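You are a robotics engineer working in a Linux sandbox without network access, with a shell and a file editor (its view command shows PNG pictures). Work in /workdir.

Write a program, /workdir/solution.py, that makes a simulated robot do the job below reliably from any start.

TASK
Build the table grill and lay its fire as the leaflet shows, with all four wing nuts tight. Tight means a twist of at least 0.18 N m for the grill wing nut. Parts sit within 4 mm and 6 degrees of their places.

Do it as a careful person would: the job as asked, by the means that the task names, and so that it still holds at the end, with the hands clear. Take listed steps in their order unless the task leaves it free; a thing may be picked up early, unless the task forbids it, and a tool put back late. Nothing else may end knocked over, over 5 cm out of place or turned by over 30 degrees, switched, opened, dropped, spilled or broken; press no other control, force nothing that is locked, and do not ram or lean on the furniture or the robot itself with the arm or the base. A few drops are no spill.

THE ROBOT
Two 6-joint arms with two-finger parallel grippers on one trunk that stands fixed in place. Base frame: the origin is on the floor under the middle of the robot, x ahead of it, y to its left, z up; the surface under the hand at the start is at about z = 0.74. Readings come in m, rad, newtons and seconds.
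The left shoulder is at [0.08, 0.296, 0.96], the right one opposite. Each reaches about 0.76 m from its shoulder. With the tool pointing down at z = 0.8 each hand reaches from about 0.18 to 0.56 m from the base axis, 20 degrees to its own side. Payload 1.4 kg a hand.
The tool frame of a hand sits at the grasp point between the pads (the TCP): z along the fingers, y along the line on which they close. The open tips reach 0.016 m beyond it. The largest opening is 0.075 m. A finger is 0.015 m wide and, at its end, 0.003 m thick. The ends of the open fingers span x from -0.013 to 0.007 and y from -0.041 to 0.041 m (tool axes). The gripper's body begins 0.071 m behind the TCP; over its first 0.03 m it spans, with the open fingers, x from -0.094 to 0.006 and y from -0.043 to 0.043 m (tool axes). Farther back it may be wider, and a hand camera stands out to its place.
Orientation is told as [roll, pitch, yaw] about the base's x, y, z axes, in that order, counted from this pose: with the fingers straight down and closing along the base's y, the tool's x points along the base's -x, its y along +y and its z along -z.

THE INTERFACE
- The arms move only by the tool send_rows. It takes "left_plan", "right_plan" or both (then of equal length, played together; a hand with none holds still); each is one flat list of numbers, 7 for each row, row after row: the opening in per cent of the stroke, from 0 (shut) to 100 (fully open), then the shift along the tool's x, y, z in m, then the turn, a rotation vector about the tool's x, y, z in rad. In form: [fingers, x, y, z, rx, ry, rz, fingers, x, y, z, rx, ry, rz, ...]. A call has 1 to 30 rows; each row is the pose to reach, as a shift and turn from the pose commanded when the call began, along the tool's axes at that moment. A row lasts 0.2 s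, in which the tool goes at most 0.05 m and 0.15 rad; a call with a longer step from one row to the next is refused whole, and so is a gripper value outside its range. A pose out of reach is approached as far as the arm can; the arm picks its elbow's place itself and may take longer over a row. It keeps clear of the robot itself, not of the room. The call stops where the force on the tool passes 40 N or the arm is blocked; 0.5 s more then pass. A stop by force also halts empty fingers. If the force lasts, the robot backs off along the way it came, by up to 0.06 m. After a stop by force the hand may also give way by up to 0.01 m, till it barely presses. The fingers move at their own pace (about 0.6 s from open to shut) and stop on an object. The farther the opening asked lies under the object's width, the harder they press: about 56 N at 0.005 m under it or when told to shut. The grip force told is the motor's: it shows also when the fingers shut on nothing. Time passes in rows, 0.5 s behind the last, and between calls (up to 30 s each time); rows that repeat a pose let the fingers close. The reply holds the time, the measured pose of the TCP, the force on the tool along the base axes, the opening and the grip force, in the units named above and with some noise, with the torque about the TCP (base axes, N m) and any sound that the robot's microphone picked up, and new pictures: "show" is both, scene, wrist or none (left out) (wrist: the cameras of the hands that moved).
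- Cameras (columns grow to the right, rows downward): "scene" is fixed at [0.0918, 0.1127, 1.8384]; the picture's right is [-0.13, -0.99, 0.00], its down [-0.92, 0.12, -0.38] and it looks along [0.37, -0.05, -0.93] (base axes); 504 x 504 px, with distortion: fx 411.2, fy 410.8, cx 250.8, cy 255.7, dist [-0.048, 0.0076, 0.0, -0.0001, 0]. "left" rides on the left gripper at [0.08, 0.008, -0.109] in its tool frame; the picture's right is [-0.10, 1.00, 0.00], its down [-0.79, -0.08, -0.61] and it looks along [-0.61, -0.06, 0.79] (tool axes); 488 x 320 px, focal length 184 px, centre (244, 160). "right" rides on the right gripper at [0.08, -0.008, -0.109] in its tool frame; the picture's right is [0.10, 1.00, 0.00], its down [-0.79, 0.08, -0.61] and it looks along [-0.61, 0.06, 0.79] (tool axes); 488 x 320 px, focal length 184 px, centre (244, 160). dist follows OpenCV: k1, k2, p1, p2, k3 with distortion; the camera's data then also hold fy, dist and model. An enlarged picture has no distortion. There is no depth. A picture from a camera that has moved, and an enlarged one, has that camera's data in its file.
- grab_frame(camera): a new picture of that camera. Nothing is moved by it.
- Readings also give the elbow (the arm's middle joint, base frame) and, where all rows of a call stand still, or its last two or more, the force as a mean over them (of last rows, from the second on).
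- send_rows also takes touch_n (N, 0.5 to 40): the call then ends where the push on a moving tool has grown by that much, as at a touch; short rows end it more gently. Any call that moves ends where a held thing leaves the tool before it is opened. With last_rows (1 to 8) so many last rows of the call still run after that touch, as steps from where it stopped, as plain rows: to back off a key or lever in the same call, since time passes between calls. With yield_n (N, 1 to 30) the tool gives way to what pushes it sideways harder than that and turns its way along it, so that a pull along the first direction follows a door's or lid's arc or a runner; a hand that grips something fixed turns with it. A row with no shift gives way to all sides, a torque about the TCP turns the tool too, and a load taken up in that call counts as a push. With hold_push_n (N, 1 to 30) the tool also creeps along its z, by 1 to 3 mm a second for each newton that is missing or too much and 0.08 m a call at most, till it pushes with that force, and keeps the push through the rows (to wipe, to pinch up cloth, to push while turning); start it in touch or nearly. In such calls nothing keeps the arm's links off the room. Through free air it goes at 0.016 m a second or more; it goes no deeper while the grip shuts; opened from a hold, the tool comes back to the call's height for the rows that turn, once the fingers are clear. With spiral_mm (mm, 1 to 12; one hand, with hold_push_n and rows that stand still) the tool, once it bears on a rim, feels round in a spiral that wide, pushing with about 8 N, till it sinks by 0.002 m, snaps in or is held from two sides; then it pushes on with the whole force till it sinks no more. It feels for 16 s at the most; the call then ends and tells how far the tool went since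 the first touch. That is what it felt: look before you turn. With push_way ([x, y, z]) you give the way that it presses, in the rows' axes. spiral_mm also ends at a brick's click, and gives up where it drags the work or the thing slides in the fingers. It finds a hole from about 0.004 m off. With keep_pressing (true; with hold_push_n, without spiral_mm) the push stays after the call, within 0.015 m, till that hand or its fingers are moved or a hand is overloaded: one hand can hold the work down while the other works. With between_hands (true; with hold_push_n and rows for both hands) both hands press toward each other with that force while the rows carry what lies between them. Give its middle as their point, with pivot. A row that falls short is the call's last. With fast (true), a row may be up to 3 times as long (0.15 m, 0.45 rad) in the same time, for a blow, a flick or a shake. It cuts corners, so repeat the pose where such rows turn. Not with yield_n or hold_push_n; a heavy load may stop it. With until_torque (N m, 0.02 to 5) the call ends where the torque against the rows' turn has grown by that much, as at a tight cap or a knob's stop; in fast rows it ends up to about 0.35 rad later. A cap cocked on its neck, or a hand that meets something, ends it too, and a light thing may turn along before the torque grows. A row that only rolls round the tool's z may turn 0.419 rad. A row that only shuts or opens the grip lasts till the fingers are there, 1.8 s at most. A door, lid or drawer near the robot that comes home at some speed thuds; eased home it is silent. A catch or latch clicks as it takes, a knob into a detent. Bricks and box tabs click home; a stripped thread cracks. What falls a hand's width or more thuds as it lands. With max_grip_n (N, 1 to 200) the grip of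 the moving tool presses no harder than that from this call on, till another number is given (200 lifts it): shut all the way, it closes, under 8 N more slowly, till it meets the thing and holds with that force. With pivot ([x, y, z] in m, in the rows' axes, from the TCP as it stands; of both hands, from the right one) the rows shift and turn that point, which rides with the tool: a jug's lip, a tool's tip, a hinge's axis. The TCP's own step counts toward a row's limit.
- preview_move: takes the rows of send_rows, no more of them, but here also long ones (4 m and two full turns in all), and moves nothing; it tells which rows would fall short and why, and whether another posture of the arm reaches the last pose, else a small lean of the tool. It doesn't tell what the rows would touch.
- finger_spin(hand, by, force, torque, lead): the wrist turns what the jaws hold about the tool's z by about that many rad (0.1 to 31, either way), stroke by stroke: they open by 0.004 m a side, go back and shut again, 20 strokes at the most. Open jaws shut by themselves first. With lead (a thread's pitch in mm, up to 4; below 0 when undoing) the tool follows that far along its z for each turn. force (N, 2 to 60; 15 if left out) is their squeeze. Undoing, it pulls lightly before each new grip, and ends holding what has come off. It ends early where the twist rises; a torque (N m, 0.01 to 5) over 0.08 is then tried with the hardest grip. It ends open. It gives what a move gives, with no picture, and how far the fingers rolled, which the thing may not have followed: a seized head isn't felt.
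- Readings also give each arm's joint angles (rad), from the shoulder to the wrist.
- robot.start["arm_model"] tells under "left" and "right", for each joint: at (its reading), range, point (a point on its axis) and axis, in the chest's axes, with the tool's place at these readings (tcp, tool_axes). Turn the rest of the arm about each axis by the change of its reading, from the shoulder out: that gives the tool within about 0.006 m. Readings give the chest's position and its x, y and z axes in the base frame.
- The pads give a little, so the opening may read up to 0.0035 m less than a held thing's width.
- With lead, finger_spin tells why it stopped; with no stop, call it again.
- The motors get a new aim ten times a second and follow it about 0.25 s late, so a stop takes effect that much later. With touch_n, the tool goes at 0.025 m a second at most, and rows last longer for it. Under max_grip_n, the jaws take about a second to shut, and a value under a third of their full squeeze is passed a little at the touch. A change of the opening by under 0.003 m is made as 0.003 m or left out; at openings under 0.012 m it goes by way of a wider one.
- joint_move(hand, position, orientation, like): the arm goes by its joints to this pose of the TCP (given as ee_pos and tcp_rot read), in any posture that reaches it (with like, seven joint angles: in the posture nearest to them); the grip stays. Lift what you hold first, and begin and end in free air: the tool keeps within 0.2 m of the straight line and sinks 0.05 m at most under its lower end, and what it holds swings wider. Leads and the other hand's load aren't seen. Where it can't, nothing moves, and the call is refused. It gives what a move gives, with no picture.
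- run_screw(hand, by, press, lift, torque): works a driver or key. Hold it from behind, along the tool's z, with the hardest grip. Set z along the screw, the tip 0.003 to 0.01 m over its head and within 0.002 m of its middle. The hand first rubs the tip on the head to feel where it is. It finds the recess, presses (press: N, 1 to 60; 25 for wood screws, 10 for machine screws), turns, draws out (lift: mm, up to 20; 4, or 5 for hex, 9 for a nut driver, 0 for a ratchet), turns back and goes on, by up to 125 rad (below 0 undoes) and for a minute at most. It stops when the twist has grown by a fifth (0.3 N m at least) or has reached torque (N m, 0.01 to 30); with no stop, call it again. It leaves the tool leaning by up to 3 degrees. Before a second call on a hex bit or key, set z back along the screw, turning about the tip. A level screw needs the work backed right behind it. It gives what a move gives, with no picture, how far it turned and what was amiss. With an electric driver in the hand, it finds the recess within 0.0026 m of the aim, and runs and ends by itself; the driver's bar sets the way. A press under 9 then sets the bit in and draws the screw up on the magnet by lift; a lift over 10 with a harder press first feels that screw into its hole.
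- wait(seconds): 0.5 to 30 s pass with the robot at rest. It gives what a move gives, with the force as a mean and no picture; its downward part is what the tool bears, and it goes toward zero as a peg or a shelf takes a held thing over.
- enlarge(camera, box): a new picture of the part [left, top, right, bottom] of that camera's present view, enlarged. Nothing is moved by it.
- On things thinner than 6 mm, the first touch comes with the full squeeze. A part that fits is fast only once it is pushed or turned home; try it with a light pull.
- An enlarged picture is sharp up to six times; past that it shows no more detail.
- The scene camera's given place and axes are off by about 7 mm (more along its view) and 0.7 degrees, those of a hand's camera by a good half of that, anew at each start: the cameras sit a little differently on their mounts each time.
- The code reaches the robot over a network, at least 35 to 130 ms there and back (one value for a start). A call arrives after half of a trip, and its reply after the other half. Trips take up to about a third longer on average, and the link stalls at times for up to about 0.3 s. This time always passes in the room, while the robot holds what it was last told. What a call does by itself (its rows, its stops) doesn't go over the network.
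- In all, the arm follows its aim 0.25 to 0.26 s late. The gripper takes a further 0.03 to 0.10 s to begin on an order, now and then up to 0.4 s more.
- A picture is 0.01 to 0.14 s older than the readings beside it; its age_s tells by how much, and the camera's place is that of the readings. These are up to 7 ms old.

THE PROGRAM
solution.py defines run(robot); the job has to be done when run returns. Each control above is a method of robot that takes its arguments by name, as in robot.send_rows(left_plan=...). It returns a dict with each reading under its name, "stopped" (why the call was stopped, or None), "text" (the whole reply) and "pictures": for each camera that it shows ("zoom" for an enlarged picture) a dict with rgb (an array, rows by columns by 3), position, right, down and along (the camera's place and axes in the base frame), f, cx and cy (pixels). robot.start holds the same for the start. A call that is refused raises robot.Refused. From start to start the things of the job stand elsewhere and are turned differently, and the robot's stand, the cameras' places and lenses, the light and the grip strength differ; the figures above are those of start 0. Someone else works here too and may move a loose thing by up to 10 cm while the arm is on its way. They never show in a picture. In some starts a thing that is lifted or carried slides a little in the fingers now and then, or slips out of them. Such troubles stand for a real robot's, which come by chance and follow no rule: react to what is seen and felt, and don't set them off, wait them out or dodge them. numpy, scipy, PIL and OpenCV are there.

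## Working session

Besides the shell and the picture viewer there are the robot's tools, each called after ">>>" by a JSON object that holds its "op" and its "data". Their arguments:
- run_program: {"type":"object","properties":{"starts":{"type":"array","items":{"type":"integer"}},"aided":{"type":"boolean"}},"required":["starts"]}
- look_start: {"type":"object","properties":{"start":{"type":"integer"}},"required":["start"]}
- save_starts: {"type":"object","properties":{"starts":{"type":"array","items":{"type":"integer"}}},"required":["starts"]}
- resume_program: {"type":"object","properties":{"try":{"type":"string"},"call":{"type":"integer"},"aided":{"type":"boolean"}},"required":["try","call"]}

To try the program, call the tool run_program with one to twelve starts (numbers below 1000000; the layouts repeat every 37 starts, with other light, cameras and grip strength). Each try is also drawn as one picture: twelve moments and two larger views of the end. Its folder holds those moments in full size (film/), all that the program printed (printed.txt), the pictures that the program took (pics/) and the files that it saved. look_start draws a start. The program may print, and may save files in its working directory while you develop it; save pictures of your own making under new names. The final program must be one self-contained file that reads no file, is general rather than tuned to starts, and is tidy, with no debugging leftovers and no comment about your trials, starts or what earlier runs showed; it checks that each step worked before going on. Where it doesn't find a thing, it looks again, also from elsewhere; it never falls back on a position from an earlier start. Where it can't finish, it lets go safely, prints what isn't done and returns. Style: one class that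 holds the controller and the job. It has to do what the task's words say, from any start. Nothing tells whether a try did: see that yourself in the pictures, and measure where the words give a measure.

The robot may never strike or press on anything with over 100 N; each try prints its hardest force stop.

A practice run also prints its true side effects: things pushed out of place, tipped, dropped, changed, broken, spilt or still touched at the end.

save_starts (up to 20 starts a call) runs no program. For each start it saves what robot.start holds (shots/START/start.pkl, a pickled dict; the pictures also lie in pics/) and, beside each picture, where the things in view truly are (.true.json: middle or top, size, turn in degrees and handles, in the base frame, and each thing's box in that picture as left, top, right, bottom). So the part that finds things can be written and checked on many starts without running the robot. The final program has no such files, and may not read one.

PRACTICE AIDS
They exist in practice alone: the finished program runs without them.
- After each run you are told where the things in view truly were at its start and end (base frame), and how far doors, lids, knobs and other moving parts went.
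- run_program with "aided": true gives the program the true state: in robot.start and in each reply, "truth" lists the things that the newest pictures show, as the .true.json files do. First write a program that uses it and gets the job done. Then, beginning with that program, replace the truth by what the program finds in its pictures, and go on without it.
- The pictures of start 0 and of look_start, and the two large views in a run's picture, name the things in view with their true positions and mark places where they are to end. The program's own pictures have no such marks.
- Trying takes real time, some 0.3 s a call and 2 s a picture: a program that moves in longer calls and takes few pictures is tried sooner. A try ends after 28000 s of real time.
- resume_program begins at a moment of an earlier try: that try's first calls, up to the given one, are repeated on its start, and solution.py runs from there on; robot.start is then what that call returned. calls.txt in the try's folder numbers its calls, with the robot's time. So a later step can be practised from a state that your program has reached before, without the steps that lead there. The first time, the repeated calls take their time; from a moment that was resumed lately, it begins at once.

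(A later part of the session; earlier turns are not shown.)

```bash
cd /workdir; cat src/5_job.py
```

```text
# ---------------------------------------------------------------- the controller and the job

class GrillBuilder:
    """Keeps the estimate of robot and parts, moves the arms and carries out the leaflet's steps.

    A frame has a parent (none for the room), a place in it, and a slice of the filter's covariance.
    """

    def __init__(self, robot):
        self.robot = robot
        self.frames, self.things, self.cov = [], [], np.zeros((0, 0))
        self.plate, self.reply, self.clues, self.sites = None, robot.start, [], []
        self.scene = self.add_frame("scene", None, told_pose(robot.start["pictures"]["scene"]), spread_of(7, 12))
        self.arms = [self.add_arm(name, side) for name, side in (("left", 1), ("right", -1))]
        self.add_thing("trunk", None, np.eye(4), spread_of(0.1, 0.1))

    # ------------------------------------------------------------ the estimate

    def add_frame(self, name, parent, place, spread, **more):
        first = len(self.cov)
        self.cov = block_diag(self.cov, np.diag(np.square(spread)))
        self.frames.append(Bag(at=slice(first, len(self.cov)), name=name, parent=parent, place=place, **more))
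        return self.frames[-1]

    def add_thing(self, name, parent, place, spread):
        self.things.append(self.add_frame(f"{name} {len(self.frames)}", parent, place, spread, kind=name,
                                          body=KINDS[name].body, seat=None))
        return self.things[-1]

    def add_arm(self, name, side):
        start = self.robot.start
        foot = pose(np.add(start["chest position"], start["arm_model"][name]["point"][0]))
        told = self.told_tool(start, name)
        mount = inv(told) @ told_pose(start["pictures"][name])
        q = joints_for(inv(foot) @ told)
        base = self.add_frame(f"{name} base", None, foot, spread_of(3, 10))
        joints = self.add_frame(f"{name} joints", base, None, JOINT_ERRORS.ravel(), q=q, errors=np.zeros((4, 6)))
        tool = self.add_frame(f"{name} tool", joints, np.eye(4), spread_of(5, 35))
        camera = self.add_frame(name, tool, mount, spread_of((3, 3, 6), 6))
        return Bag(name=name, side=side, foot=foot, mount=mount, base=base, joints=joints, tool=tool, camera=camera,
                   aim=None, bias=np.zeros(6), friction=FRICTION, opening=STROKE, width=start[f"{name}_grip_width"],
                   held=None, empty_bias=None, release=STROKE, parked=False)

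    @staticmethod
    def told_tool(reply, name):
        return pose(reply[f"{name}_ee_pos"], Rotation.from_euler("xyz", reply[f"{name}_tcp_rot"]).as_matrix()) @ DOWN

    def where(self, frame):
        """A frame's pose in the room."""
        if frame is None:
            return np.eye(4)
        if frame.place is None:
            return self.where(frame.parent) @ chain(frame.q + self.joint_error(frame))[0]
        return self.where(frame.parent) @ frame.place

    @staticmethod
    def joint_error(joints):
        return (joints.errors * error_weights(joints.q)).sum(0)

    def influence(self, frame):
        """How each of the filter's errors moves a frame, as a step of the room."""
        if frame is None:
            return np.zeros((6, len(self.cov)))
        moves = self.influence(frame.parent)
        if frame.place is None:
            _, points, axes = chain(frame.q + self.joint_error(frame))
            turns = carry(self.where(frame.parent)) @ np.c_[np.cross(points, axes), axes].T
            moves[:, frame.at] = np.hstack([turns * weights for weights in error_weights(frame.q)])
        else:
            moves[:, frame.at] = carry(self.where(frame))
        return moves

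    def correct(self, change):
        for frame in self.frames:
            if frame.place is None:
                frame.errors = frame.errors + change[frame.at].reshape(4, 6)
            else:
                frame.place = frame.place @ step(change[frame.at])

    def doubt(self, frame, spread, about=np.eye(4)):
        """Add uncertainty to a frame, given at a pose in its own axes."""
        moves = carry(about) * spread
        self.cov[frame.at, frame.at] += moves @ moves.T

    def put(self, frame, parent, place, spread, about=np.eye(4)):
        """Start the estimate of a frame anew."""
        frame.parent, frame.place = parent, place
        self.cov[frame.at] = self.cov[:, frame.at] = 0
        self.doubt(frame, spread, about)

    def note_posture(self, arm, told):
        """Take a new reading of the tool; the passing joint errors fade with the way that was gone."""
        joints = arm.joints
        q = joints_for(inv(arm.foot) @ told)
        if np.isnan(q).any():
            return
        keep = np.repeat(np.exp(-abs(q - joints.q).sum() / np.array([np.inf, np.inf, 1.0, 0.006])), 6)
        joints.q, joints.errors = q, joints.errors * keep.reshape(4, 6)
        self.cov[joints.at] *= keep[:, None]
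        self.cov[:, joints.at] *= keep
        self.cov[joints.at, joints.at] += np.diag(JOINT_ERRORS.ravel() ** 2 * (1 - keep ** 2))

    # ------------------------------------------------------------ seeing

    def picture(self, camera, box, zoom):
        """A view of a box of a camera's picture, pieced together from enlargements."""
        size = np.array(self.robot.start["pictures"][camera.name]["rgb"].shape[1::-1])
        low, high = np.clip(box, 0, size)
        tile = np.ceil(size / np.clip((size / np.maximum(high - low, 1)).min(), zoom, 5.9))
        spare = np.maximum(tile - (high - low), 0) / 2
        first, last = np.clip([low - spare, high + spare - tile], 0, size - tile)
        counts = np.ceil((last - first - 4).clip(0) / (tile - 6)).astype(int) + 1
        tiles = [self.robot.enlarge(camera=camera.name, box=[int(n) for n in (u, v, u + tile[0], v + tile[1])])
                 ["pictures"]["zoom"] for u in np.linspace(first[0], last[0], counts[0])
                 for v in np.linspace(first[1], last[1], counts[1])]
        view = view_of(tiles)
        view.camera = camera
        for arm in self.arms:
            if camera is arm.camera:
                self.note_posture(arm, view.told @ inv(arm.mount))
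        return view

    def picture_of(self, camera, points, margin=0.008, zoom=1.9):
        """A view that holds these points of the room as far as the camera sees them."""
        lens = self.robot.start["pictures"][camera.name]
        seen = apply(inv(self.where(camera)), points)
        pixels = project(Bag(f=lens["f"], centre=np.array([lens["cx"], lens["cy"]])), seen)
        border = margin * lens["f"] / max(seen[:, 2].mean(), 0.1) + 2
        low, high = pixels.min(0) - border, pixels.max(0) + border
        if camera is not self.scene:
            high[1] = min(high[1], 240)
        return self.picture(camera, (low, high), zoom)

    def screens(self, camera, without=()):
        """What may stand in a camera's way: the things and the hands."""
        back = inv(self.where(camera))
        found = [(thing.body, back @ self.where(thing), 0.0003) for thing in self.things if thing not in without]
        for arm in self.arms:
            tool = back @ self.where(arm.tool)
            if arm.tool not in without:
                found += [(body, tool @ place, 0.001) for body, place in zip(FINGERS, finger_places(arm.width))]
                found.append((HOUSING if camera is arm.camera else PALM, tool, 0.002))
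            if camera is self.scene and not arm.parked:
                _, points, axes = chain(arm.joints.q)
                for start, end in zip(points[1:3], points[2:4]):
                    along = (end - start) / norm(end - start)
                    found.append((LIMB, back @ arm.foot @ pose(start, np.c_[along, axes[1], np.cross(along, axes[1])]), 0))
        return found

    def group(self, thing):
        """A thing with all that rides on it."""
        return [thing] + [other for other in self.things if other.parent is thing]

    def fit(self, view, frame, items, screens):
        """Fit items to a view, within what the estimate allows for their frame."""
        eye, T = self.where(view.camera), self.where(frame)
        moves = carry(inv(T)) @ (self.influence(frame) - self.influence(view.camera))
        corners = np.vstack([apply(place, body.box) for body, place in items])
        ray = np.r_[corners.mean(0) - apply(inv(T), eye[:3, 3]), 0, 0, 0]
        size = norm(np.ptp(corners, axis=0))
        # The models are good to a tenth of a millimetre or two, which tells the more on the distance.
        blur = 0.0002 + 0.0003 * norm(ray)
        noise = np.diag(np.r_[[blur] * 3, [blur / size] * 3] ** 2) + np.outer(ray, ray) * (blur / size) ** 2
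        spread = np.linalg.cholesky(moves @ self.cov @ moves.T + noise)
        fit = align(view, items, inv(eye) @ T, spread, screens)
        fit.gain = self.cov @ moves.T @ np.linalg.inv(spread).T
        fit.step = spread @ fit.moved
        return fit

    def measure(self, view, frame, items=None, least=SEEN, wide=False):
        """Update the estimate by a frame's fit in a view. Gives the fit; its score is under least if it failed.

        With wide, a doubtful fit is tried again as if the thing had shifted and the arm erred more than is usual.
        """
        members = [frame] if items else self.group(frame)
        items = items or [(part.body, np.eye(4) if part is frame else part.place) for part in members]
        screens = self.screens(view.camera, members)
        fit = self.fit(view, frame, items, screens)
        if wide and fit.score < 0.7:
            before = self.cov.copy()
            self.unsettle(frame, view.camera)
            second = self.fit(view, frame, items, screens)
            if second.score > max(fit.score + 0.07, least) and len(second.points) > 0.6 * len(fit.points):
                fit = second
            else:
                self.cov = before
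        # After a long step the fit is repeated, since the filter is linear only over short ones.
        if fit.score >= least and (norm(fit.step[:3]) > 0.004 or norm(fit.step[3:]) > 0.03):
            self.correct(fit.gain @ fit.moved)
            fit = self.fit(view, frame, items, self.screens(view.camera, members))
        if fit.score >= least:
            self.correct(fit.gain @ fit.moved)
            self.cov -= fit.gain @ (np.eye(6) - np.linalg.inv(fit.information)) @ fit.gain.T
        return fit

    def unsettle(self, thing, camera):
        """Allow for a thing's having slid in the fingers or on its support, and for an unusual error of the arm."""
        for arm in self.arms:
            if thing is arm.held:
                return self.doubt(thing, spread_of((3, 1, 3), (50, 100, 50)), inv(thing.place) @ pose(PAD))
        self.doubt(thing, spread_of((3, 3, 0.2), (2, 2, 40)), pose(turn=self.where(thing)[:3, :3].T))
        for arm in self.arms:
            if camera is arm.camera:
                slow = arm.joints.at.start + np.arange(12, 18)
                self.cov[slow, slow] += 0.008 ** 2

    def corners(self, *things):
        return np.vstack([apply(self.where(thing), thing.body.box) for thing in things])

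    def look(self, camera, thing, margin=0.008):
        """Picture a thing and measure it. Gives the fit."""
        return self.measure(self.picture_of(camera, self.corners(thing), margin), thing, wide=True)

    # ------------------------------------------------------------ moving

    def call(self, control, **arguments):
        reply = self.reply = getattr(self.robot, control)(**arguments)
        for arm in self.arms:
            self.note_posture(arm, self.told_tool(reply, arm.name))
            arm.width = reply[f"{arm.name}_grip_width"]
        for arm in self.arms:
            if arm.held and (arm.width < 0.0007 or "left the tool" in (reply["stopped"] or "")):
                arm.aim, part = None, arm.held
                self.forget(part)
                raise RuntimeError(f"the {part.kind} slipped out of the fingers")
        return reply

    def posture(self, arm, tool):
        """The joint readings at which the tool truly has this pose, or these poses."""
        q = joints_for(inv(self.where(arm.base)) @ tool @ inv(arm.tool.place))
        return q - self.joint_error(arm.joints)

    def tools_at(self, arm, postures):
        base, error = self.where(arm.base), self.joint_error(arm.joints)
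        return np.array([base @ chain(q + error)[0] @ arm.tool.place for q in postures])

    def relax(self, arm):
        """Command the arm to where it stands, which ends any push and makes its aim known."""
        arm.aim = np.clip(arm.joints.q + arm.bias, *LIMITS)
        T = arm.foot @ chain(arm.aim)[0] @ DOWN
        self.call("joint_move", hand=arm.name, position=T[:3, 3].tolist(),
                  orientation=Rotation.from_matrix(T[:3, :3]).as_euler("xyz").tolist())

    def send(self, arm, aims, **options):
        """Send one row for each of these aims of the joints. Gives the reason if the robot stopped them."""
        if arm.aim is None:
            self.relax(arm)
        scale = 3 if options.get("fast") else 1
        path = [arm.aim]
        for aim, length in zip(aims, row_lengths([arm.aim, *aims], 0.047 * scale, 0.143 * scale)):
            path += list(np.linspace(path[-1], aim, int(length) + 2)[1:])
        for first in range(0, len(path) - 1, 30):
            start = inv(chain(path[first])[0])
            rows = [(100 * arm.opening / STROKE, *unstep(start @ chain(q)[0])) for q in path[first + 1:][:30]]
            reply = self.call("send_rows", **{f"{arm.name}_plan": np.ravel(rows).tolist()}, **options)
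            if reply["stopped"] or "out of reach" in reply["text"]:
                arm.aim = None
                return reply["stopped"] or "out of reach"
        arm.aim = path[-1]
        return None

    def drive(self, arm, postures, speed=1.0, learn=0.3, **options):
        """Follow a path of postures; each moving joint is aimed ahead by what its friction holds it back."""
        if arm.aim is None:
            self.relax(arm)
        arm.parked = False
        start = trail = arm.joints.q
        aims, play = [], 0.0012
        for q in paced([start, *postures], speed):
            trail = np.clip(trail, q - play, q + play)
            aims.append(q + arm.bias + arm.friction * (q - trail) / play)
        stopped = self.send(arm, aims, **options)
        if not stopped:
            miss = np.where(abs(q - start) > 0.01, q - arm.joints.q, 0).clip(-0.05 * learn, 0.05 * learn)
            arm.bias = np.clip(arm.bias + learn * miss, -0.06, 0.06)
            if not arm.held:
                arm.friction = np.clip(arm.friction + 0.1 * miss * (q - trail) / play, 0.4 * FRICTION, 2 * FRICTION)
        return stopped

    def straight(self, arm, tool, start=None):
        """Postures along the straight way of the tool to a pose."""
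        start = self.where(arm.tool) if start is None else start
        way = unstep(inv(start) @ tool)
        count = int(max(norm(way[:3]) / 0.01, norm(way[3:]) / 0.08)) + 1
        return self.posture(arm, between(start, tool, np.arange(1, count + 1) / count))

    def move(self, arm, tool, speed=0.5, **options):
        """Move the tool straight to a pose."""
        postures = self.straight(arm, tool)
        if leeway(postures).min() < -0.01:
            raise RuntimeError(f"the {arm.name} arm cannot reach its aim")
        return self.drive(arm, postures, speed, **options)

    def nudge(self, arm, tool, points, upward):
        """Bring points of the tool's frame to where that pose has them, by as few joints as pays."""
        _, pivots, axes = chain(arm.joints.q + self.joint_error(arm.joints))
        back = inv(self.where(arm.base))
        here = apply(back @ self.where(arm.tool), points)
        weights = np.array([1, 1, upward]) / np.sqrt(len(points))
        miss = ((apply(back @ tool, points) - here) * weights).ravel()
        levers = np.array([(np.cross(axis, here - pivot) * weights).ravel() for pivot, axis in zip(pivots, axes)]).T
        choices = []
        for joints in (np.arange(1, 64)[:, None] >> np.arange(6)) & 1:
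            used = levers * joints
            change = np.linalg.solve(used.T @ used + 0.01 ** 2 * np.eye(6), used.T @ miss)
            choices.append((norm(miss - used @ change) ** 2 + ((used * LANDING) ** 2).sum() / 2, change))
        return self.drive(arm, [arm.joints.q + min(choices, key=lambda choice: choice[0])[1]])

    def settle(self, arm, tool, points, within, upward=1.0, tries=5):
        """Nudge till no point is farther than this from its place. Tells whether that was so from the first."""
        for done in range(tries):
            miss = (apply(tool, points) - apply(self.where(arm.tool), points)) * (1, 1, upward)
            if norm(miss).max() < within:
                return done == 0
            self.nudge(arm, tool, points, upward)
        return False

    def set_fingers(self, arm, opening, **options):
        arm.opening = float(np.clip(opening, 0, STROKE))
        if arm.aim is None:
            self.relax(arm)
        return self.send(arm, [arm.aim], **options)

    def cloud(self, *without):
        """Points on everything that a hand could hit."""
        points = [apply(self.where(thing), thing.body.cloud) for thing in self.things if thing not in without]
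        if not (self.all("leg stand") and self.all("shield stand")):
            points.append(np.mgrid[0.42:0.75:0.01, -0.3:0.5:0.01, 0.835:0.84:0.01].reshape(3, -1).T)
        return np.vstack(points)

    def lifted(self, arm, tool, level):
        """The tool raised to a level, and drawn toward the arm's foot if it cannot get there otherwise."""
        top = raised(tool, max(level - tool[2, 3], 0))
        inward = (arm.foot - tool)[:3, 3] * (1, 1, 0)
        for pull in np.arange(0, 0.16, 0.015):
            for lean in (0, 0.15, 0.3):
                turn = pose(turn=lean * np.cross(UP, inward) / norm(inward))
                near = pose(top[:3, 3] + pull * inward / norm(inward), (turn @ top)[:3, :3])
                if leeway(self.posture(arm, near)) > 0.02:
                    return near
        return tool

    def route(self, arm, goal, room=0.02):
        """The lowest way through free air to a posture."""
        ends = self.tools_at(arm, [arm.joints.q, goal])
        cloud = self.cloud(arm.held)
        load = arm.held and (arm.held.body, arm.held.place)
        width, routes = max(arm.width, arm.opening), []
        for level in (TABLE, *(ends[:, 2, 3].min() + np.arange(0.02, 0.2, 0.025))):
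            tops = [self.lifted(arm, end, level) for end in ends]
            path = [arm.joints.q, *self.straight(arm, tops[0], ends[0]), *self.straight(arm, tops[1], ends[1])[::-1]]
            path = np.array([*path, goal])
            path = fine(path[leeway(path) > -0.05], 0.05)
            tools = self.tools_at(arm, path)
            rooms = np.array([hand_clearance(tool, width, cloud, load, room) for tool in tools])
            away = [norm((tools - end)[:, :2, 3]) for end in ends]
            needs = np.minimum(min(rooms[0], 0.005) + 0.4 * away[0], min(rooms[-1], 0.005) + 0.4 * away[1])
            routes.append(((rooms - needs.clip(None, room)).min(), path))
            if routes[-1][0] > -0.002:
                break
        spare, path = max(routes, key=lambda route: route[0])
        if spare < -0.8 * room:
            raise RuntimeError(f"the {arm.name} arm has no free way")
        return path[1:]

    def travel(self, arm, tool):
        """Take the tool through free air to a pose, with the other arm out of the way."""
        self.park(*(other for other in self.arms if other is not arm))
        goal = self.posture(arm, tool)
        if leeway(goal) < -0.01:
            raise RuntimeError(f"the {arm.name} arm cannot reach its aim")
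        stopped = self.drive(arm, self.route(arm, goal))
        if stopped:
            raise RuntimeError(f"the {arm.name} arm was stopped on its way: {stopped}")

    def park(self, *arms):
        for arm in arms:
            if not arm.parked:
                aside = joints_for(tool_pose((0.02, 0.28 * arm.side, 0.05), 1.5 * arm.side))
                arm.parked = not self.drive(arm, self.route(arm, aside))
```

```bash
cd /workdir; cat src/6_find.py src/7_plan.py
```

```text
    # ------------------------------------------------------------ finding the things

    def all(self, name):
        return [thing for thing in self.things if thing.kind == name]

    def missing(self):
        """How many things of each kind are not known at present, the big ones first."""
        names = "plate, leaflet, bowl, pan, rack, grate, leg stand, shield stand, handle, log, lighter, nut".split(", ")
        names += [KINDS[stand].load[0] for stand in ("leg stand", "shield stand") if self.all(stand)]
        counts = {name: len(getattr(KINDS[name], "seats", [0])) - len(self.all(name)) for name in names}
        return {name: count for name, count in counts.items() if count > 0}

    def forget(self, thing):
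        """Give up a thing that is not where it was thought to be; the search begins there."""
        self.clues.insert(0, self.where(thing)[:3, 3])
        self.things = [other for other in self.things if other is not thing and other.parent is not thing]
        for arm in self.arms:
            if arm.held is thing:
                arm.held, arm.bias = None, arm.empty_bias

    def adopt(self, view, name, place, rest):
        """Enter a thing that a view shows at this place, with its load if it is a stand."""
        upright = place @ inv(rest)
        thing = self.add_thing(name, None, flat(*upright[:2, 3], TABLE, yaw_of(upright)) @ rest, np.zeros(6))
        self.doubt(thing, spread_of((12, 12, 0.2), (2, 2, 60)), inv(rest))
        if KINDS[name].load:
            load, _, places = KINDS[name].load
            for spot in places:
                self.add_thing(load, thing, pose(np.array(spot) * MM), spread_of((0.6, 0.6, 0.2), (10, 10, 20)))
        self.measure(view, thing, least=0.2)
        self.sites.append(upright[:2, 3])

    def gather(self, view, names, least, area=WORK_AREA, fallen=False):
        """Enter those missing things of these kinds that a view shows; with fallen, however they lie."""
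        for name in names:
            if name not in self.missing():
                continue
            eye, screens = self.where(view.camera), self.screens(view.camera)
            rests = rests_of(name) if fallen and name in ORDER else [np.eye(4)]
            count = 2 * self.missing()[name] + 4
            found = [(*find, rest) for rest in rests for find in recognise(view, eye, name, screens, area, rest, count)]
            for merit, place, rest in sorted(found, key=lambda find: -find[0]):
                apart = all(norm((self.where(twin) - place)[:2, 3]) > 0.025 for twin in self.all(name))
                if merit > least and apart and name in self.missing():
                    self.adopt(view, name, place, rest)

    def survey(self, names, fallen=False):
        """Look for things with the scene camera."""
        self.park(*self.arms)
        lens = self.robot.start["pictures"]["scene"]
        corners = np.vstack([block(*WORK_AREA.T, (TABLE, TABLE + 0.05)), (0.85, 0, 1.0)])
        self.gather(self.picture_of(self.scene, corners, zoom=2.9 * 411 / lens["f"]), names, 0.5, fallen=fallen)

    def viewpoints(self, arm, target, distance):
        """Tool poses from which the hand's camera sees a point past the fingers, with their costs, the best first."""
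        heading = np.arctan2(*(target - arm.foot[:3, 3])[1::-1])
        sighted = arm.mount[:3, 3] + distance * np.array([-0.29, 0, 0.957])
        tools = np.array([tool_pose(target, heading + yaw, tilt) @ pose(-sighted)
                          for yaw in np.arange(-1.75, 1.8, 0.25) for tilt in np.arange(-0.3, 0.8, 0.15)])
        room = leeway(self.posture(arm, tools))
        slant = np.arccos((((tools @ arm.mount)[:, 2, 3] - target[2]) / distance).clip(-1, 1))
        costs = slant ** 2 + 3 * (0.25 - room).clip(0)
        cloud = self.cloud(arm.held)
        load = arm.held and (arm.held.body, arm.held.place)
        return ((costs[i], tools[i]) for i in np.argsort(costs)[:120]
                if room[i] > 0.05 and hand_clearance(tools[i], STROKE, cloud, load, 0.04) > 0.03)

    def visit(self, target, distance):
        """Bring the hand's camera that is best placed for it over a point. Gives its arm, if one gets there."""
        choices = [(*found, arm) for arm in self.arms for found in islice(self.viewpoints(arm, target, distance), 1)]
        if not choices:
            return None
        _, tool, arm = min(choices, key=lambda choice: choice[0])
        arm.opening = STROKE
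        self.travel(arm, tool)
        return arm

    def scan(self, spot, names, least, fallen):
        """Look for things round a spot of the table with a hand's camera."""
        arm = self.visit(np.r_[spot[:2], TABLE], 0.3)
        if arm:
            view = self.picture(arm.camera, ((0, 0), (488, 240)), 1.9)
            for thing in self.things:
                if thing.parent is None and thing.kind != "trunk" and norm(thing.place[:2, 3] - spot[:2]) < 0.2:
                    self.measure(view, thing, least=0.6)
            area = np.clip(spot[:2] + np.array([[-0.18], [0.18]]), *WORK_AREA)
            self.gather(view, names, least, area, fallen)
            self.gather(view, set(names) & {"leaflet"}, least)

    def search(self, names, fallen=False):
        """Look for the missing things of these kinds: where they were, from above, then all over the table."""
        def done():
            return not set(names) & set(self.missing())

        if self.clues and not done():
            self.scan(self.clues[0], names, 0.6, fallen)
        if fallen and not done():
            self.survey(names, fallen)
        for least in (0.6, 0.45) if fallen else (0.6,):
            for spot in [*self.clues[:1], *SWEEP]:
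                if not done():
                    self.scan(np.array(spot), names, least, fallen)
        self.clues = []

    def calibrate(self, arm):
        """Learn where the fingers are in the camera's view, then the arm's errors from views of the foot plate."""
        self.travel(arm, tool_pose((0.3, 0.33 * arm.side, 0.89), 0, -0.25))
        for opening in (STROKE, 0.025, 0.05):
            self.set_fingers(arm, opening)
            view = self.picture(arm.camera, ((164, 105), (324, 210)), 3)
            view.faint = 0.14
            self.measure(view, arm.tool, list(zip(FINGER_TIPS, finger_places(arm.width))), 0.3)
        done = []
        for distance in (0.30, 0.25, 0.22):
            tools = [tool for _, tool in islice(self.viewpoints(arm, self.where(self.plate)[:3, 3], distance), 40)]
            if tools:
                done.append(max(tools, key=lambda tool: min([norm(rotvec(inv(tool) @ t)) for t in done], default=0)))
                self.travel(arm, done[-1])
                self.look(arm.camera, self.plate, margin=0.05 / len(done))

    def best_turn(self, view, thing, turns, spread):
        """Turn a thing about its z by that one of these angles with which it fits a view best, and measure it."""
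        place, scores = thing.place, []
        self.doubt(thing, spread)
        for turn in turns:
            thing.place = place @ flat(0, 0, 0, turn)
            items = [(getattr(KINDS[thing.kind], "marks", thing.body), np.eye(4))]
            scores.append(self.fit(view, thing, items, self.screens(view.camera, [thing])).score)
        thing.place = place @ flat(0, 0, 0, turns[np.argmax(scores)])
        return self.measure(view, thing)
    # ------------------------------------------------------------ planning

    def loose(self, name):
        return [part for part in self.all(name) if part.seat is None]

    def seats(self, name):
        """The free seats of a kind of part as poses on the foot plate, each in all the turns that will do."""
        base = self.all("bowl")[0].seat @ flat(0, 0, -0.026) if name == "shield" else np.eye(4)
        taken = [part.seat for part in self.all(name) if part.seat is not None]
        turns = np.arange(0, 6.2, {"bowl": PI, "nut": PI / 12}.get(name, KINDS[name].period))
        spots = [base @ pose(np.array(spot) * MM) for spot in KINDS[name].seats]
        return [[spot @ flat(0, 0, 0, turn) for turn in turns] for spot in spots
                if all(norm((spot - other)[:3, 3]) > 0.01 for other in taken)]

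    def guides(self, name, seat):
        """The parts that decide where exactly a seat is."""
        if name in ("bowl", "handle", "nut"):
            reach = 0.2 if name == "bowl" else 0.06
            return [leg for leg in self.all("leg") if norm((leg.seat - seat)[:2, 3]) < reach]
        return self.all({"pan": "", "leg": "", "log": "grate", "lighter": "grate"}.get(name, "bowl"))

    def goal(self, name, seat):
        """A seat's pose in the room."""
        guides, shift = self.guides(name, seat), np.eye(4)
        if name in ("bowl", "handle", "nut"):
            due, found = [np.array([apply(getattr(leg, field), STUD_TIP) for leg in guides]) * (1, 1, 0)
                          for field in ("seat", "place")]
            arms = due - due.mean(0)
            yaw = np.cross(arms, found - found.mean(0))[:, 2].sum() / max((arms ** 2).sum(), 1e-9)
            shift = flat(*found.mean(0), yaw) @ pose(-due.mean(0))
        elif guides:
            shift = guides[0].place @ inv(guides[0].seat)
        return self.where(self.plate) @ shift @ seat

    def strain(self, arm, tools, lift):
        """What it costs to work at these tool poses; infinite if they, or the poses above, are out of reach."""
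        room = np.minimum(leeway(self.posture(arm, tools)), leeway(self.posture(arm, raised(tools, lift))))
        sight = PAD - arm.mount[:3, 3]
        tilt, slant = [np.arccos((-tools[..., 2, :3] @ way).clip(-1, 1)) for way in (UP, sight / norm(sight))]
        cost = (tilt / 0.6) ** 2 + 4 * (slant - 0.7).clip(0) ** 2 + 5 * (0.25 - room).clip(0)
        return np.where((room > 0.035) & (tilt < 1.15), cost, np.inf)

    @staticmethod
    def best_opening(tool, width, cloud, lift):
        """The most room that the open hand has on its way down to a pose, and the opening that gives it."""
        choices = []
        for opening in np.minimum(width + np.array([0.02, 0.013, 0.008]), STROKE):
            room = 0.006
            for height in np.linspace(0, lift, 4):
                if room > 0:
                    room = min(room, hand_clearance(raised(tool, height), opening, cloud, far=0.006))
            choices.append((room, opening))
            if room > 0.0055:
                break
        return max(choices)

    def plan(self, part, goals, lift, start=None, limit=np.inf, checks=150, hover=HOVER):
        """The cheapest way to take a part and bring it to one of these poses with one grip, if there is one."""
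        grips, widths, costs = grips_of(part.kind)
        start = self.where(part) if start is None else start
        picks, places = start @ grips, np.array(goals)[:, None] @ grips
        totals = np.array([costs + self.strain(arm, picks, hover) + 1.5 * self.strain(arm, places, lift)
                           for arm in self.arms])
        others, best, known = self.cloud(part), None, {}

        def room(tool, width, at, height):
            key = tuple(np.r_[tool.ravel(), width].round(4))
            if key not in known:
                near = others[norm(others - tool[:3, 3]) < 0.26]
                known[key] = self.best_opening(tool, width, np.vstack([near, apply(at, part.body.cloud)]), height)
            return known[key]

        for index in np.argsort(totals, axis=None):
            side, goal, grip = np.unravel_index(index, totals.shape)
            cost = totals[side, goal, grip]
            if cost >= limit or len(known) > checks:
                break
            first, opening = room(picks[grip], widths[grip], start, hover)
            if first > 0.001:
                second, release = room(places[goal, grip], widths[grip], goals[goal], lift)
                cost += 300 * ((0.005 - np.array([first, second])).clip(0)).sum()
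                if second > 0.001 and cost < limit:
                    limit, best = cost, Bag(arm=self.arms[side], part=part, goal=goal, grip=grips[grip], cost=cost,
                                            width=widths[grip], opening=opening, release=release, hover=hover)
        return best

    def plan_step(self, name):
        """The plan for the hardest of a kind's free seats, with the part that suits it best."""
        plans = []
        for seats in self.seats(name):
            goals, best = [self.goal(name, seat) for seat in seats], None
            for part in self.loose(name):
                best = self.plan(part, goals, KINDS[name].lead * MM + 0.02, limit=best.cost if best else np.inf) or best
            if best:
                best.seat = seats[best.goal]
                plans.append(best)
        return max(plans, key=lambda plan: plan.cost, default=None)

    def free_spots(self, part):
        """Upright poses for a part on the table with room round them, the handiest first."""
        table = ConvexHull(self.sites).equations
        points = np.mgrid[0.24:0.56:0.02, -0.4:0.5:0.02].reshape(2, -1).T
        points = points[(points @ table[:, :2].T + table[:, 2]).max(1) < -0.3 * part.body.high[0]]
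        cloud, used = self.cloud(part), []
        for point in points[np.argsort(norm((points - (0.34, 0)) * (1.5, 1)))]:
            if all(norm(point - other) > 0.05 for other in used):
                near = cloud[norm(cloud[:, :2] - point) < 0.18] * (1, 1, 0) + (0, 0, TABLE + 0.002)
                for yaw in np.arange(0, 2 * PI if part.kind == "bowl" else PI, PI / 6):
                    spot = flat(*point, TABLE, yaw)
                    if (abs(apply(inv(spot), near))[:, :2] - part.body.high[:2]).max(1).min(initial=1) > 0.02:
                        used.append(point)
                        yield spot

    def plan_relay(self, name, limit):
        """The plan to set a part down from where it is brought home at less than this cost, if there is one."""
        goals = [self.goal(name, seat) for seats in self.seats(name) for seat in seats]
        best = None
        for part in self.loose(name) if limit > 0.5 else ():
            for spot in islice(self.free_spots(part), 60):
                second = self.plan(part, goals, KINDS[name].lead * MM + 0.02, spot, limit, checks=30)
                first = second and self.plan(part, [spot], 0.025, limit=(limit - second.cost) / 0.3, checks=30)
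                if first:
                    best, limit, first.spot = first, second.cost + 0.3 * first.cost - 0.1, spot
        return best
```

```bash
cd /workdir; cat src/8_work.py; cat src/dev_base.py src/dev_show.py src/dev_x4.py src/dev_x5.py; cat lg.sh; cat t18.py
```

```text
    # ------------------------------------------------------------ taking and setting

    def approach(self, plan):
        """Bring the open fingers round a part, looking at it on the way."""
        arm, part = plan.arm, plan.part
        planned = self.where(part)
        arm.opening = plan.opening
        self.travel(arm, raised(planned @ plan.grip, plan.hover))
        for height in (0.022, 0.0, None):
            view = self.picture_of(arm.camera, self.corners(part, part.parent or part), 0.01 + (height or 0))
            if part.parent:
                self.measure(view, part.parent, least=0.45, wide=True)
            if self.measure(view, part, wide=True).score < SEEN:
                self.withdraw(arm)
                if part.seat is None:
                    self.forget(part)
                raise RuntimeError(f"the {part.kind} is not where it was")
            if norm(self.corners(part) - apply(planned, part.body.box)).max() > 0.016 and height:
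                raise RuntimeError(f"the {part.kind} lies elsewhere than planned")
            if height is not None:
                self.move(arm, raised(self.where(part) @ plan.grip, height))
        self.settle(arm, self.where(part) @ plan.grip, JAWS, 0.0014, tries=4)

    def grasp(self, plan):
        arm, part = plan.arm, plan.part
        actual = inv(self.where(arm.tool)) @ self.where(part)
        self.set_fingers(arm, 0, max_grip_n=KINDS[part.kind].squeeze)
        if not max(plan.width - 0.0045, 0.0008) < arm.width < plan.width + 0.003:
            self.set_fingers(arm, plan.opening)
            self.withdraw(arm)
            self.unsettle(part, arm.camera)
            raise RuntimeError(f"the fingers missed the {part.kind}")
        # The pads centre the part and square it up; along them it stays where it was.
        slide = unstep(pose(-PAD) @ actual @ plan.grip @ pose(PAD)) * (1, 0, 1, 0, 1, 0)
        place = pose(PAD) @ step(slide) @ pose(-PAD) @ inv(plan.grip)
        self.put(part, arm.tool, place, spread_of((1.2, 0.6, 1), (40, 60, 25)), inv(place) @ pose(PAD))
        arm.held, arm.empty_bias, arm.release = part, arm.bias, plan.release

    def take(self, plan):
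        arm, part = plan.arm, plan.part
        self.approach(plan)
        self.grasp(plan)
        part.seat = None
        self.move(arm, raised(self.where(arm.tool), plan.hover), speed=0.35, learn=0.8)
        if self.look(arm.camera, part).score < 0.4:
            raise RuntimeError(f"the {part.kind} is not seen in the fingers")

    def withdraw(self, arm, height=0.04):
        self.move(arm, self.lifted(arm, self.where(arm.tool), self.where(arm.tool)[2, 3] + height), speed=0.35)

    def steer(self, arm, seat, shift):
        """The tool's pose at which the held part has this shift, or shift and turn, from its seat (room axes)."""
        goal = self.goal(arm.held.kind, seat)
        turn = pose(turn=shift[3:]) if len(shift) > 3 else np.eye(4)
        return pose(goal[:3, 3] + shift[:3], (turn @ goal)[:3, :3]) @ inv(arm.held.place)

    def sight(self, arm, seat):
        """Measure the held part and what it is to meet in one view. Tells whether the grill was seen."""
        part = arm.held
        view = self.picture_of(arm.camera, self.corners(part, self.plate))
        self.measure(view, part, wide=True)
        seen = self.measure(view, self.plate, least=0.45, wide=True).score > 0.45
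        for guide in self.guides(part.kind, seat):
            self.measure(view, guide)
        if part.kind == "shield":  # which its own hand's camera sees only on edge
            view = self.picture_of(self.scene, self.corners(part, *self.all("bowl")), zoom=4.5)
            for thing in (self.plate, *self.all("bowl"), part):
                self.measure(view, thing, least=0.45)
        return seen

    def offset(self, arm, seat):
        """The held part's step from its seat, in the axes of the room."""
        goal, actual = self.goal(arm.held.kind, seat), self.where(arm.held)
        return np.r_[(actual - goal)[:3, 3], rotvec(actual @ inv(goal))]

    def hover(self, plan, shift):
        """Line the held part up at this shift from its seat."""
        arm, part = plan.arm, plan.part
        foot = apply(part.place, part.body.box[part.body.box[:, 2] < 0.001])
        self.move(arm, self.steer(arm, plan.seat, shift), speed=0.3)
        for _ in range(2):
            self.sight(arm, plan.seat)
            if self.settle(arm, self.steer(arm, plan.seat, shift), foot, KINDS[part.kind].play * MM, 0.3, 3):
                break

    def lower(self, plan, shift, speed=0.1):
        """Lower the held part toward this shift from its seat. Gives the step from the seat that is then seen."""
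        self.move(plan.arm, self.steer(plan.arm, plan.seat, shift), speed, learn=0)
        self.sight(plan.arm, plan.seat)
        return self.offset(plan.arm, plan.seat)

    def enter(self, plan):
        """Bring the held part into what guides it; each try that lands on the rim teaches the next its aim."""
        this = KINDS[plan.part.kind]
        lead = touch = this.lead * MM
        aside = np.zeros(2)
        for attempt in range(10):
            self.hover(plan, (*aside, touch + 0.004 + 0.02 * this.body.high[0]))
            offset = self.lower(plan, (*aside, touch - this.push * MM))
            highest = offset[2] + abs(offset[3:5]) @ this.body.high[1::-1]
            if highest < lead - 0.0022:
                return offset
            touch = np.clip(offset[2], lead, lead + 0.004)
            dither = 0.0002 * min(attempt, 4) * np.array([np.cos(2.4 * attempt), np.sin(2.4 * attempt)])
            aside = np.clip(aside - 0.6 * (offset[:2] - dither), -0.003, 0.003)
        raise RuntimeError(f"the {plan.part.kind} does not go in")

    def set_in(self, plan):
        """Carry the held part to its seat and set it down there."""
        arm, this = plan.arm, KINDS[plan.part.kind]
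        self.travel(arm, self.steer(arm, plan.seat, UP * (this.lead * MM + 0.02)))
        if not self.sight(arm, plan.seat):
            raise RuntimeError("the grill is not where it was")
        offset, rest = self.enter(plan), THREAD if plan.part.kind == "nut" else 0
        if offset[2] > rest + 0.02:
            offset = self.lower(plan, UP * (rest + 0.008), 0.2)
        for depth in (0.002, 0.007, 0.014, 0.025):
            if offset[2] > rest + 0.0015:
                offset = self.lower(plan, UP * (rest - depth), 0.12)
        if offset[2] > rest + 0.003:
            raise RuntimeError(f"the {plan.part.kind} does not go home")

    def let_go(self, arm, parent):
        """End any push and open the fingers; the part is then thought to stay on this parent where it is."""
        part = arm.held
        self.put(part, parent, inv(self.where(parent)) @ self.where(part), spread_of(1.2, (15, 15, 30)))
        arm.held, arm.bias = None, arm.empty_bias
        self.drive(arm, [arm.joints.q], learn=0)
        self.set_fingers(arm, arm.release)

    def set_down(self, arm, spot):
        """Put the held part on the table at this pose."""
        part = arm.held
        self.travel(arm, raised(spot @ inv(part.place), 0.025))
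        self.look(arm.camera, part)
        self.move(arm, raised(spot @ inv(part.place), -0.005), speed=0.15, learn=0)
        self.let_go(arm, None)
        self.put(part, None, flat(*part.place[:2, 3], TABLE, yaw_of(part.place)), spread_of((3, 3, 0.2), (2, 2, 50)))
        self.withdraw(arm)

    def leave(self, plan):
        """Let go of a part on its seat, and see that it sits there."""
        arm, part = plan.arm, plan.part
        self.let_go(arm, self.plate)
        part.seat = plan.seat
        part.place = flat(*part.place[:2, 3], plan.seat[2, 3] + THREAD * (part.kind == "nut"), yaw_of(part.place))
        self.withdraw(arm)
        view = self.picture_of(arm.camera, self.corners(part, self.plate))
        self.measure(view, self.plate, least=0.45)
        self.measure(view, part)

    # ------------------------------------------------------------ the wing nuts

    def widest_stroke(self, nut):
        """The arm, the tilt and the first and last yaw with which a hand can turn a nut farthest."""
        centre, cloud, choices = apply(self.where(nut), NUT_GRIP), self.cloud(nut), []
        cloud = cloud[cloud[:, 2] > centre[2] - 0.008]
        for arm in self.arms:
            yaws = np.arctan2(*(centre - arm.foot[:3, 3])[1::-1]) + np.arange(2.4, -2.4, -0.1)
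            for tilt in np.arange(0, 0.7, 0.11):
                tools = np.array([tool_pose(centre, yaw, tilt) @ pose(-PAD) for yaw in yaws])
                free = [room > 0.04 and hand_clearance(tool, 0.046, cloud) > 0.004
                        for room, tool in zip(leeway(self.posture(arm, tools)), tools)]
                for first, last in np.flatnonzero(np.diff([False, *free, False])).reshape(-1, 2):
                    span = yaws[first] - yaws[last - 1]
                    spare = max(span - 3.5, 0) / 2
                    choices.append((min(span, 3.5) - tilt, arm, tilt, yaws[first] - spare, yaws[last - 1] + spare))
        if not choices:
            raise RuntimeError("a wing nut cannot be reached")
        return max(choices, key=lambda choice: choice[0])[1:]

    def twist(self, arm, nut, tilt, first, last, lift=0.0, speed=1.0, **options):
        """Turn the tool about a nut's stud from one yaw to another."""
        centre = apply(self.where(nut), NUT_GRIP) + UP * lift
        tools = [tool_pose(centre, yaw, tilt) @ pose(-PAD) for yaw in np.linspace(first, last, 25)[1:]]
        return self.drive(arm, self.posture(arm, np.array(tools)), speed, learn=0, **options)

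    def hand_yaw(self, arm, near):
        T = self.where(arm.tool)
        return near + wrap(np.arctan2(-T[0, 1], T[1, 1]) - near)

    def find_wings(self, arm, nut):
        """See how a nut stands on its stud."""
        view = self.picture_of(arm.camera, self.corners(nut), 0.045)
        self.measure(view, self.plate, least=0.45)
        self.put(nut, self.plate, flat(*nut.place[:3, 3], yaw_of(nut.place)), spread_of(0.8, (10, 10, 80)))
        if self.measure(view, nut).score < 0.6:
            if self.best_turn(view, nut, np.arange(8) * PI / 8, spread_of(1.5, (0, 0, 120))).score < SEEN:
                raise RuntimeError("a wing nut is not seen on its stud")

    def stroke(self, arm, nut, tilt, first, last):
        """Turn the gripped nut on. Tells whether it has come tight."""
        quick = nut.turned + first - last < TURNS - 2
        stopped = self.twist(arm, nut, tilt, first, last, -0.001, 2.8 if quick else 0.8, fast=quick, until_torque=0.22)
        for _ in range(8 if stopped else 0):
            yaw = self.hand_yaw(arm, (first + last) / 2)
            if yaw < last + 0.05:
                break
            self.twist(arm, nut, tilt, yaw, yaw - 0.12, speed=0.4)
            if self.reply[f"{arm.name}_ft_torque"][2] > TIGHT:
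                return True
        return False

    def tighten(self, nut):
        """Turn a nut down its thread, stroke by stroke, till it bears the twist."""
        arm, tilt, top, bottom = self.widest_stroke(nut)
        yaw = None
        for _ in range(70):
            # The pads take the hub or the wings' tips, whichever lets the stroke begin sooner.
            wings = yaw_of(self.where(nut))
            quarters = np.floor((top + 0.2 - wings) / (PI / 2))
            first = min(wings + quarters * PI / 2, top)
            last = max(bottom, first - PI if top - first < 0.5 else top - 0.15 - PI)
            arm.opening = 0.048
            if yaw is None:
                self.travel(arm, raised(tool_pose(apply(self.where(nut), NUT_GRIP), first, tilt) @ pose(-PAD), 0.022))
            else:
                self.twist(arm, nut, tilt, yaw, first, 0.003, 2.8, fast=True)
            self.find_wings(arm, nut)
            grip = tool_pose(apply(self.where(nut), NUT_GRIP), first, tilt) @ pose(-PAD)
            self.move(arm, grip, speed=0.4)
            self.settle(arm, grip, JAWS, 0.0022, tries=2)
            self.set_fingers(arm, 0, max_grip_n=200)
            first = self.hand_yaw(arm, first)
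            tight = self.stroke(arm, nut, tilt, first, last)
            yaw = self.hand_yaw(arm, (first + last) / 2)
            nut.turned += first - yaw
            nut.place = nut.place @ flat(0, 0, (yaw - first) / (2 * PI) * MM, yaw - first)
            arm.opening = 0.048
            self.drive(arm, [arm.joints.q], learn=0)
            if tight:
                self.withdraw(arm, 0.025)
                self.find_wings(arm, nut)
                if nut.place[2, 3] < nut.seat[2, 3] + 0.002:
                    nut.tight = True
                    return
                yaw = None
        raise RuntimeError("a wing nut does not come tight")

    # ------------------------------------------------------------ the job

    def mount(self, name):
        """Put one more part of a kind in its place."""
        if not self.loose(name):
            self.search([name], fallen=True)
        if name == "bowl":
            arm = self.visit(self.where(self.loose(name)[0])[:3, 3], 0.25)
            view = self.picture_of(arm.camera, self.corners(*self.loose(name)), 0.03)
            self.measure(view, self.loose(name)[0], wide=True)
            self.best_turn(view, self.loose(name)[0], (0, PI), np.zeros(6))
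        plan = self.plan_step(name)
        for _ in range(2):
            relay = self.plan_relay(name, plan.cost - 1.5 if plan else np.inf)
            if relay:
                self.take(relay)
                self.set_down(relay.arm, relay.spot)
                plan = self.plan_step(name)
        if plan is None:
            raise RuntimeError(f"no grip brings the {name} to its place")
        self.take(plan)
        self.set_in(plan)
        self.leave(plan)
        if name == "nut":
            plan.part.turned = 0.0
            self.tighten(plan.part)

    def prepare(self):
        self.survey(list(self.missing()))
        self.plate = self.all("plate")[0]
        for arm in self.arms:
            self.calibrate(arm)
        self.search(list(self.missing()))
# ---- dev only
import pickle, time, signal, os, sys, traceback, json
np.set_printoptions(precision=1, suppress=True, linewidth=200)
class Tap:
    def __init__(s, robot): s.r=robot; s.start=robot.start; s.Refused=robot.Refused; s.n=0; s.t=0; s.f=open('calls.log','w'); s.last=robot.start; s.true={}
    def __getattr__(s, name):
        def f(**k):
            r=getattr(s.r,name)(**k); s.n+=1; s.t=r.get('time',s.t)
            tr=r.get('truth')
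            if tr:
                tr=tr['things'] if isinstance(tr,dict) else tr
                for n in {t['name'] for t in tr}: s.true[n]=[t for t in tr if t['name']==n]
            if name!='enlarge':
                s.last=r
                extra={a:(len(b)//7 if a.endswith('plan') else b) for a,b in k.items() if a not in('position','orientation')}
                keep=[l for l in r['text'].split('\n') if not l.startswith(('left_','right_','chest','time'))]
                h='left' if 'left_plan' in k or k.get('hand')=='left' else 'right'
                print(s.n,s.t,name,extra,r['stopped'],r[h+'_contact_force'],r[h+'_ft_torque'],r[h+'_grip_width'],r[h+'_grip_force'],keep,file=s.f,flush=True)
            return r
        return f
def overlay(view,fits,path):
    im=(255*(np.clip(view.rgb,0,255)/255.)**.7).astype(np.uint8)[...,::-1].copy()
    for f in fits:
        for p,w in zip(project(view,apply(f.T,f.points)),f.fits):
            cv2.circle(im,tuple((p*16).round().astype(int).tolist()),8,(0,255,0) if w>.3 else (255,0,255),-1,cv2.LINE_AA,4)
    cv2.imwrite(path,im,[cv2.IMWRITE_JPEG_QUALITY,88])
class Dev(GrillBuilder):
    def __init__(s, robot, resume=None):
        tap=Tap(robot); s.t0=time.time(); s.logf=open('log.txt','w'); os.makedirs('o',exist_ok=True); os.makedirs('ck',exist_ok=True)
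        if resume:
            st,n,start=pickle.load(open(resume,'rb')); s.__dict__.update(st); tap.n=n; tap.start=start; s.robot=tap
            for t in s.things: t.body=KINDS[t.kind].body
            for a in s.arms: a.__dict__.setdefault('friction',FRICTION)
            s.__dict__.setdefault('clues',[])
            if not s.__dict__.get('sites'): s.sites=[s.where(t)[:2,3] for t in s.things if t.kind!='trunk']
            for f in s.frames:
                if hasattr(f,'kind'): f.body=KINDS[f.kind].body
            s.reply=robot.start
        else: super().__init__(tap)
    def log(s,*a): print('%d %.0fs'%(s.robot.n,s.robot.t),*a,file=s.logf,flush=True)
    def checkpoint(s,tag):
        st={k:v for k,v in s.__dict__.items() if k not in('robot','logf','t0','reply') and not callable(v)}
        fs=[f for f in s.frames if hasattr(f,'kind')]
        for t in fs: t.body=None
        pickle.dump((st,s.robot.n,s.robot.start),open(f'ck/{s.robot.n}.pkl','wb'))
        for t in fs: t.body=KINDS[t.kind].body
        s.log('== CHECKPOINT',tag,'real %.0f cpu %.0f'%(time.time()-s.t0,time.process_time()))
    def picture(s,*a,**k):
        v=super().picture(*a,**k); v.n=s.robot.n; v.shown=[]; return v
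    def measure(s,view,frame,*a,**k):
        f=super().measure(view,frame,*a,**k); view.shown.append(f); overlay(view,view.shown,'o/%04d.jpg'%view.n)
        s.log('   see',frame.name,'%.2f'%f.score,len(f.points),f.step*1000,'m%.1f'%norm(f.moved)); return f
    def send(s,arm,aims,**k):
        r=super().send(arm,aims,**k)
        if r and 'torque' not in r: s.log('   STOP',r)
        return r
    def terr(s,part):
        def one(p):
            key={'plate':'foot plate','leg':'grill leg','nut':'wing nut','lighter':'firelighter'}.get(p.kind,p.kind)
            c=[t for n,l in s.robot.true.items() if n.endswith(key) for t in l]
            if not c: return None
            T=s.where(p); e=apply(T,(p.body.low+p.body.high)/2*(0,0,1)); t=min(c,key=lambda t:norm(np.array(t['centre'])-e))
            return np.r_[(e-t['centre'])*1000,np.degrees(wrap(yaw_of(T)-np.radians(t['yaw']),KINDS[p.kind].period))],t['tilt']
        ref=[b for b in s.all('bowl') if b.seat is not None and b is not part]
        a,b=one(part),one(ref[0] if ref else s.plate)
        return '' if a is None or b is None else 'E'+str(a[0]-b[0])+'t%d'%a[1]
    def take(s,plan):
        show(s,plan); super().take(plan); s.log('  held',unstep(pose(-PAD)@plan.part.place@plan.grip@pose(PAD))*1000,'w%.1f'%(plan.arm.width*1000))
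    def lower(s,plan,shift,*a):
        o=super().lower(plan,shift,*a); s.log('  lower',np.array(shift)*1000,'->',o*1000,'F%.0f'%s.reply[plan.arm.name+'_contact_force'][2],s.terr(plan.part)); return o
    def nudge(s,arm,tool,points,upward):
        m=lambda:(apply(s.where(arm.tool),points)-apply(tool,points)).mean(0)*1000
        a=m(); q=arm.joints.q; r=super().nudge(arm,tool,points,upward); s.log('   see nudge',a,'->',m(),(arm.joints.q-q)*1000); return r
    def leave(s,plan):
        super().leave(plan); s.log('RESULT',unstep(inv(plan.seat)@plan.part.place)*1000,s.terr(plan.part))
    def find_wings(s,arm,nut):
        super().find_wings(arm,nut); s.log('   see wings',(nut.place-nut.seat)[:3,3]*1000,'yaw %.0f'%np.degrees(wrap(yaw_of(s.where(nut)),PI)))
    def stroke(s,arm,nut,tilt,first,last):
        w=arm.width; m=(apply(s.where(arm.tool),PAD)-apply(s.where(nut),NUT_GRIP))*1000; r=super().stroke(arm,nut,tilt,first,last)
        s.log('  stroke %s tilt %.1f %.2f>%.2f at %.2f sum %.1f w %.0f T %.2f h %.1f'%(arm.name[0],tilt,first,last,s.hand_yaw(arm,last),nut.turned,w*1000,s.reply[arm.name+'_ft_torque'][2],(nut.place-nut.seat)[2,3]*1000),m,r); return r
    def set_down(s,arm,spot): s.log('RELAY to',spot[:2,3]*1000,'%.0f'%np.degrees(yaw_of(spot))); return super().set_down(arm,spot)
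    def adopt(s,view,name,place,rest):
        if s.plate: s.log('ADOPT',name,place[:3,3]*1000,'up %.1f'%rest[2,2])
        return super().adopt(view,name,place,rest)
    def mount(s,name):
        r=super().mount(name); s.checkpoint('done '+name); return r
def dev_run(robot, body, limit, resume=None):
    def boom(*a): raise TimeoutError('watchdog')
    signal.signal(signal.SIGALRM,boom); signal.alarm(limit); cv2.setNumThreads(1)
    d=Dev(robot,resume)
    try: body(d)
    except Exception: d.log(traceback.format_exc()); print(traceback.format_exc()[-120:])
    d.checkpoint('end')
def show(d,plan):
    T=d.where(plan.part)@plan.grip; U=(d.goal(plan.part.kind,plan.seat) if hasattr(plan,'seat') else plan.spot)@plan.grip
    d.log('PLAN',plan.part.name,plan.arm.name,'cost %.1f'%plan.cost,'seat',plan.seat[:2,3]*1000 if hasattr(plan,'seat') else 'table','pad',apply(plan.grip,PAD)*1000,'tilt %.0f'%np.degrees(np.arcsin(-T[2,0])),'yaws %.0f %.0f'%(np.degrees(yaw_of(T@DOWN)),np.degrees(yaw_of(U@DOWN))),'%.0f %.0f'%(plan.opening*1000,plan.release*1000))
def off(d,plan,tag): d.log('  ',tag,d.offset(plan.arm,plan.seat)*1000,'F',d.robot.last[plan.arm.name+'_contact_force'])
def body(d):
    arm=d.arms[1]; out=[]
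    for op in (0.075,0.036):
      d.set_fingers(arm,op); d.set_fingers(arm,op); start=inv(arm.foot@chain(arm.aim)[0])
      y=-0.1
      for z in (0.76,0.785,0.81,0.84,0.87):
        for yaw in (0,0.5,0.8,1.1,1.35,1.57,1.9,2.3,-0.8,-1.1):
          for tilt in (-0.8,-0.4,0,0.4):
            xs=np.arange(0.29,0.145,-0.005)
            Ts=[tool_pose((x,y,z),yaw,tilt) for x in xs]
            ok=leeway(joints_for(inv(arm.foot)@np.array(Ts)))>0.01
            if not ok.any(): continue
            a=ok.argmax(); b=a+(np.r_[ok[a:],False]).argmin()
            if b-a<3: continue
            rows=[(op/.075*100,*unstep(start@T)) for T in [raised(Ts[a],0.9-z)]+Ts[a:b]]
            try: t=d.robot.r.preview_move(right_plan=np.ravel(rows).tolist())['text']
            except Exception as e: t='ERR '+str(e)
            out.append((op,z,yaw,tilt,xs[a:b],t))
    pickle.dump(out,open('prev.pkl','wb'))
def run(robot): dev_run(robot,body,900)
def body(d):
    plan=d.plan_step('shield'); d.take(plan); arm=plan.arm
    d.travel(arm,d.steer(arm,plan.seat,UP*.04)); d.sight(arm,plan.seat)
    inward=(d.where(d.all('bowl')[0])-d.goal('shield',plan.seat))[:3,3]*(1,1,0); inward/=norm(inward); ax=np.cross(UP,inward)
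    for k in range(27):
        a=(0,.1,.2)[k//3%3]
        sh=lambda i,z:np.r_[inward*i+UP*z,ax*a]
        out=-.0008 if a else 0
        d.hover(plan,sh(out,.0265))
        d.move(arm,d.steer(arm,plan.seat,sh(out,.013)),.1,learn=0)
        if a:
            o0=d.offset(arm,plan.seat)
            d.move(arm,d.steer(arm,plan.seat,sh(.004,.013)),.05,learn=0)
        d.sight(arm,plan.seat); o=d.offset(arm,plan.seat)
        f=lambda o:np.array([o[:3]@ax,o[:3]@inward,o[2],o[3:]@ax,o[3:]@inward,o[5]])*1000
        d.log('TRY',a,f(o0)[:3] if a else '',f(o),'IN' if o[2]<.018 else '',d.reply[arm.name+'_contact_force'],d.terr(plan.part))
        if a: d.move(arm,d.steer(arm,plan.seat,sh(0,.017)),.1,learn=0)
def run(robot): dev_run(robot,body,1500,resume='/workdir/runs/028_start1/ck/845.pkl')
#!/bin/bash
# lg.sh run [pattern] : compact log
grep -v "   see " runs/$1/log.txt | sed 's/  */ /g; s/\[ /[/g' | cut -c1-${W:-150}
import os,sys; os.makedirs('/tmp/x',exist_ok=True); os.chdir('/tmp/x'); sys.path.insert(0,'/workdir')
from solution import *
class R: start={}; Refused=Exception
import glob
for f in sys.argv[1:]:
    d=Dev(R,f); d.log=lambda *a:print(*a)
    for t in d.things:
        if t.kind=='leaflet': t.body=KINDS['leaflet'].body
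    for n in ORDER:
        for k in range(len(KINDS[n].seats)):
            t=time.time(); p=d.plan_step(n)
            if not p:
                print('NO PLAN',n); part=d.loose(n)[0]; seat=d.seats(n)[0][0]
            else: show(d,p); part,seat=p.part,p.seat
            part.parent=d.plate; part.place=seat.copy(); part.seat=seat
            if time.time()-t>2: print('   slow',time.time()-t)
```

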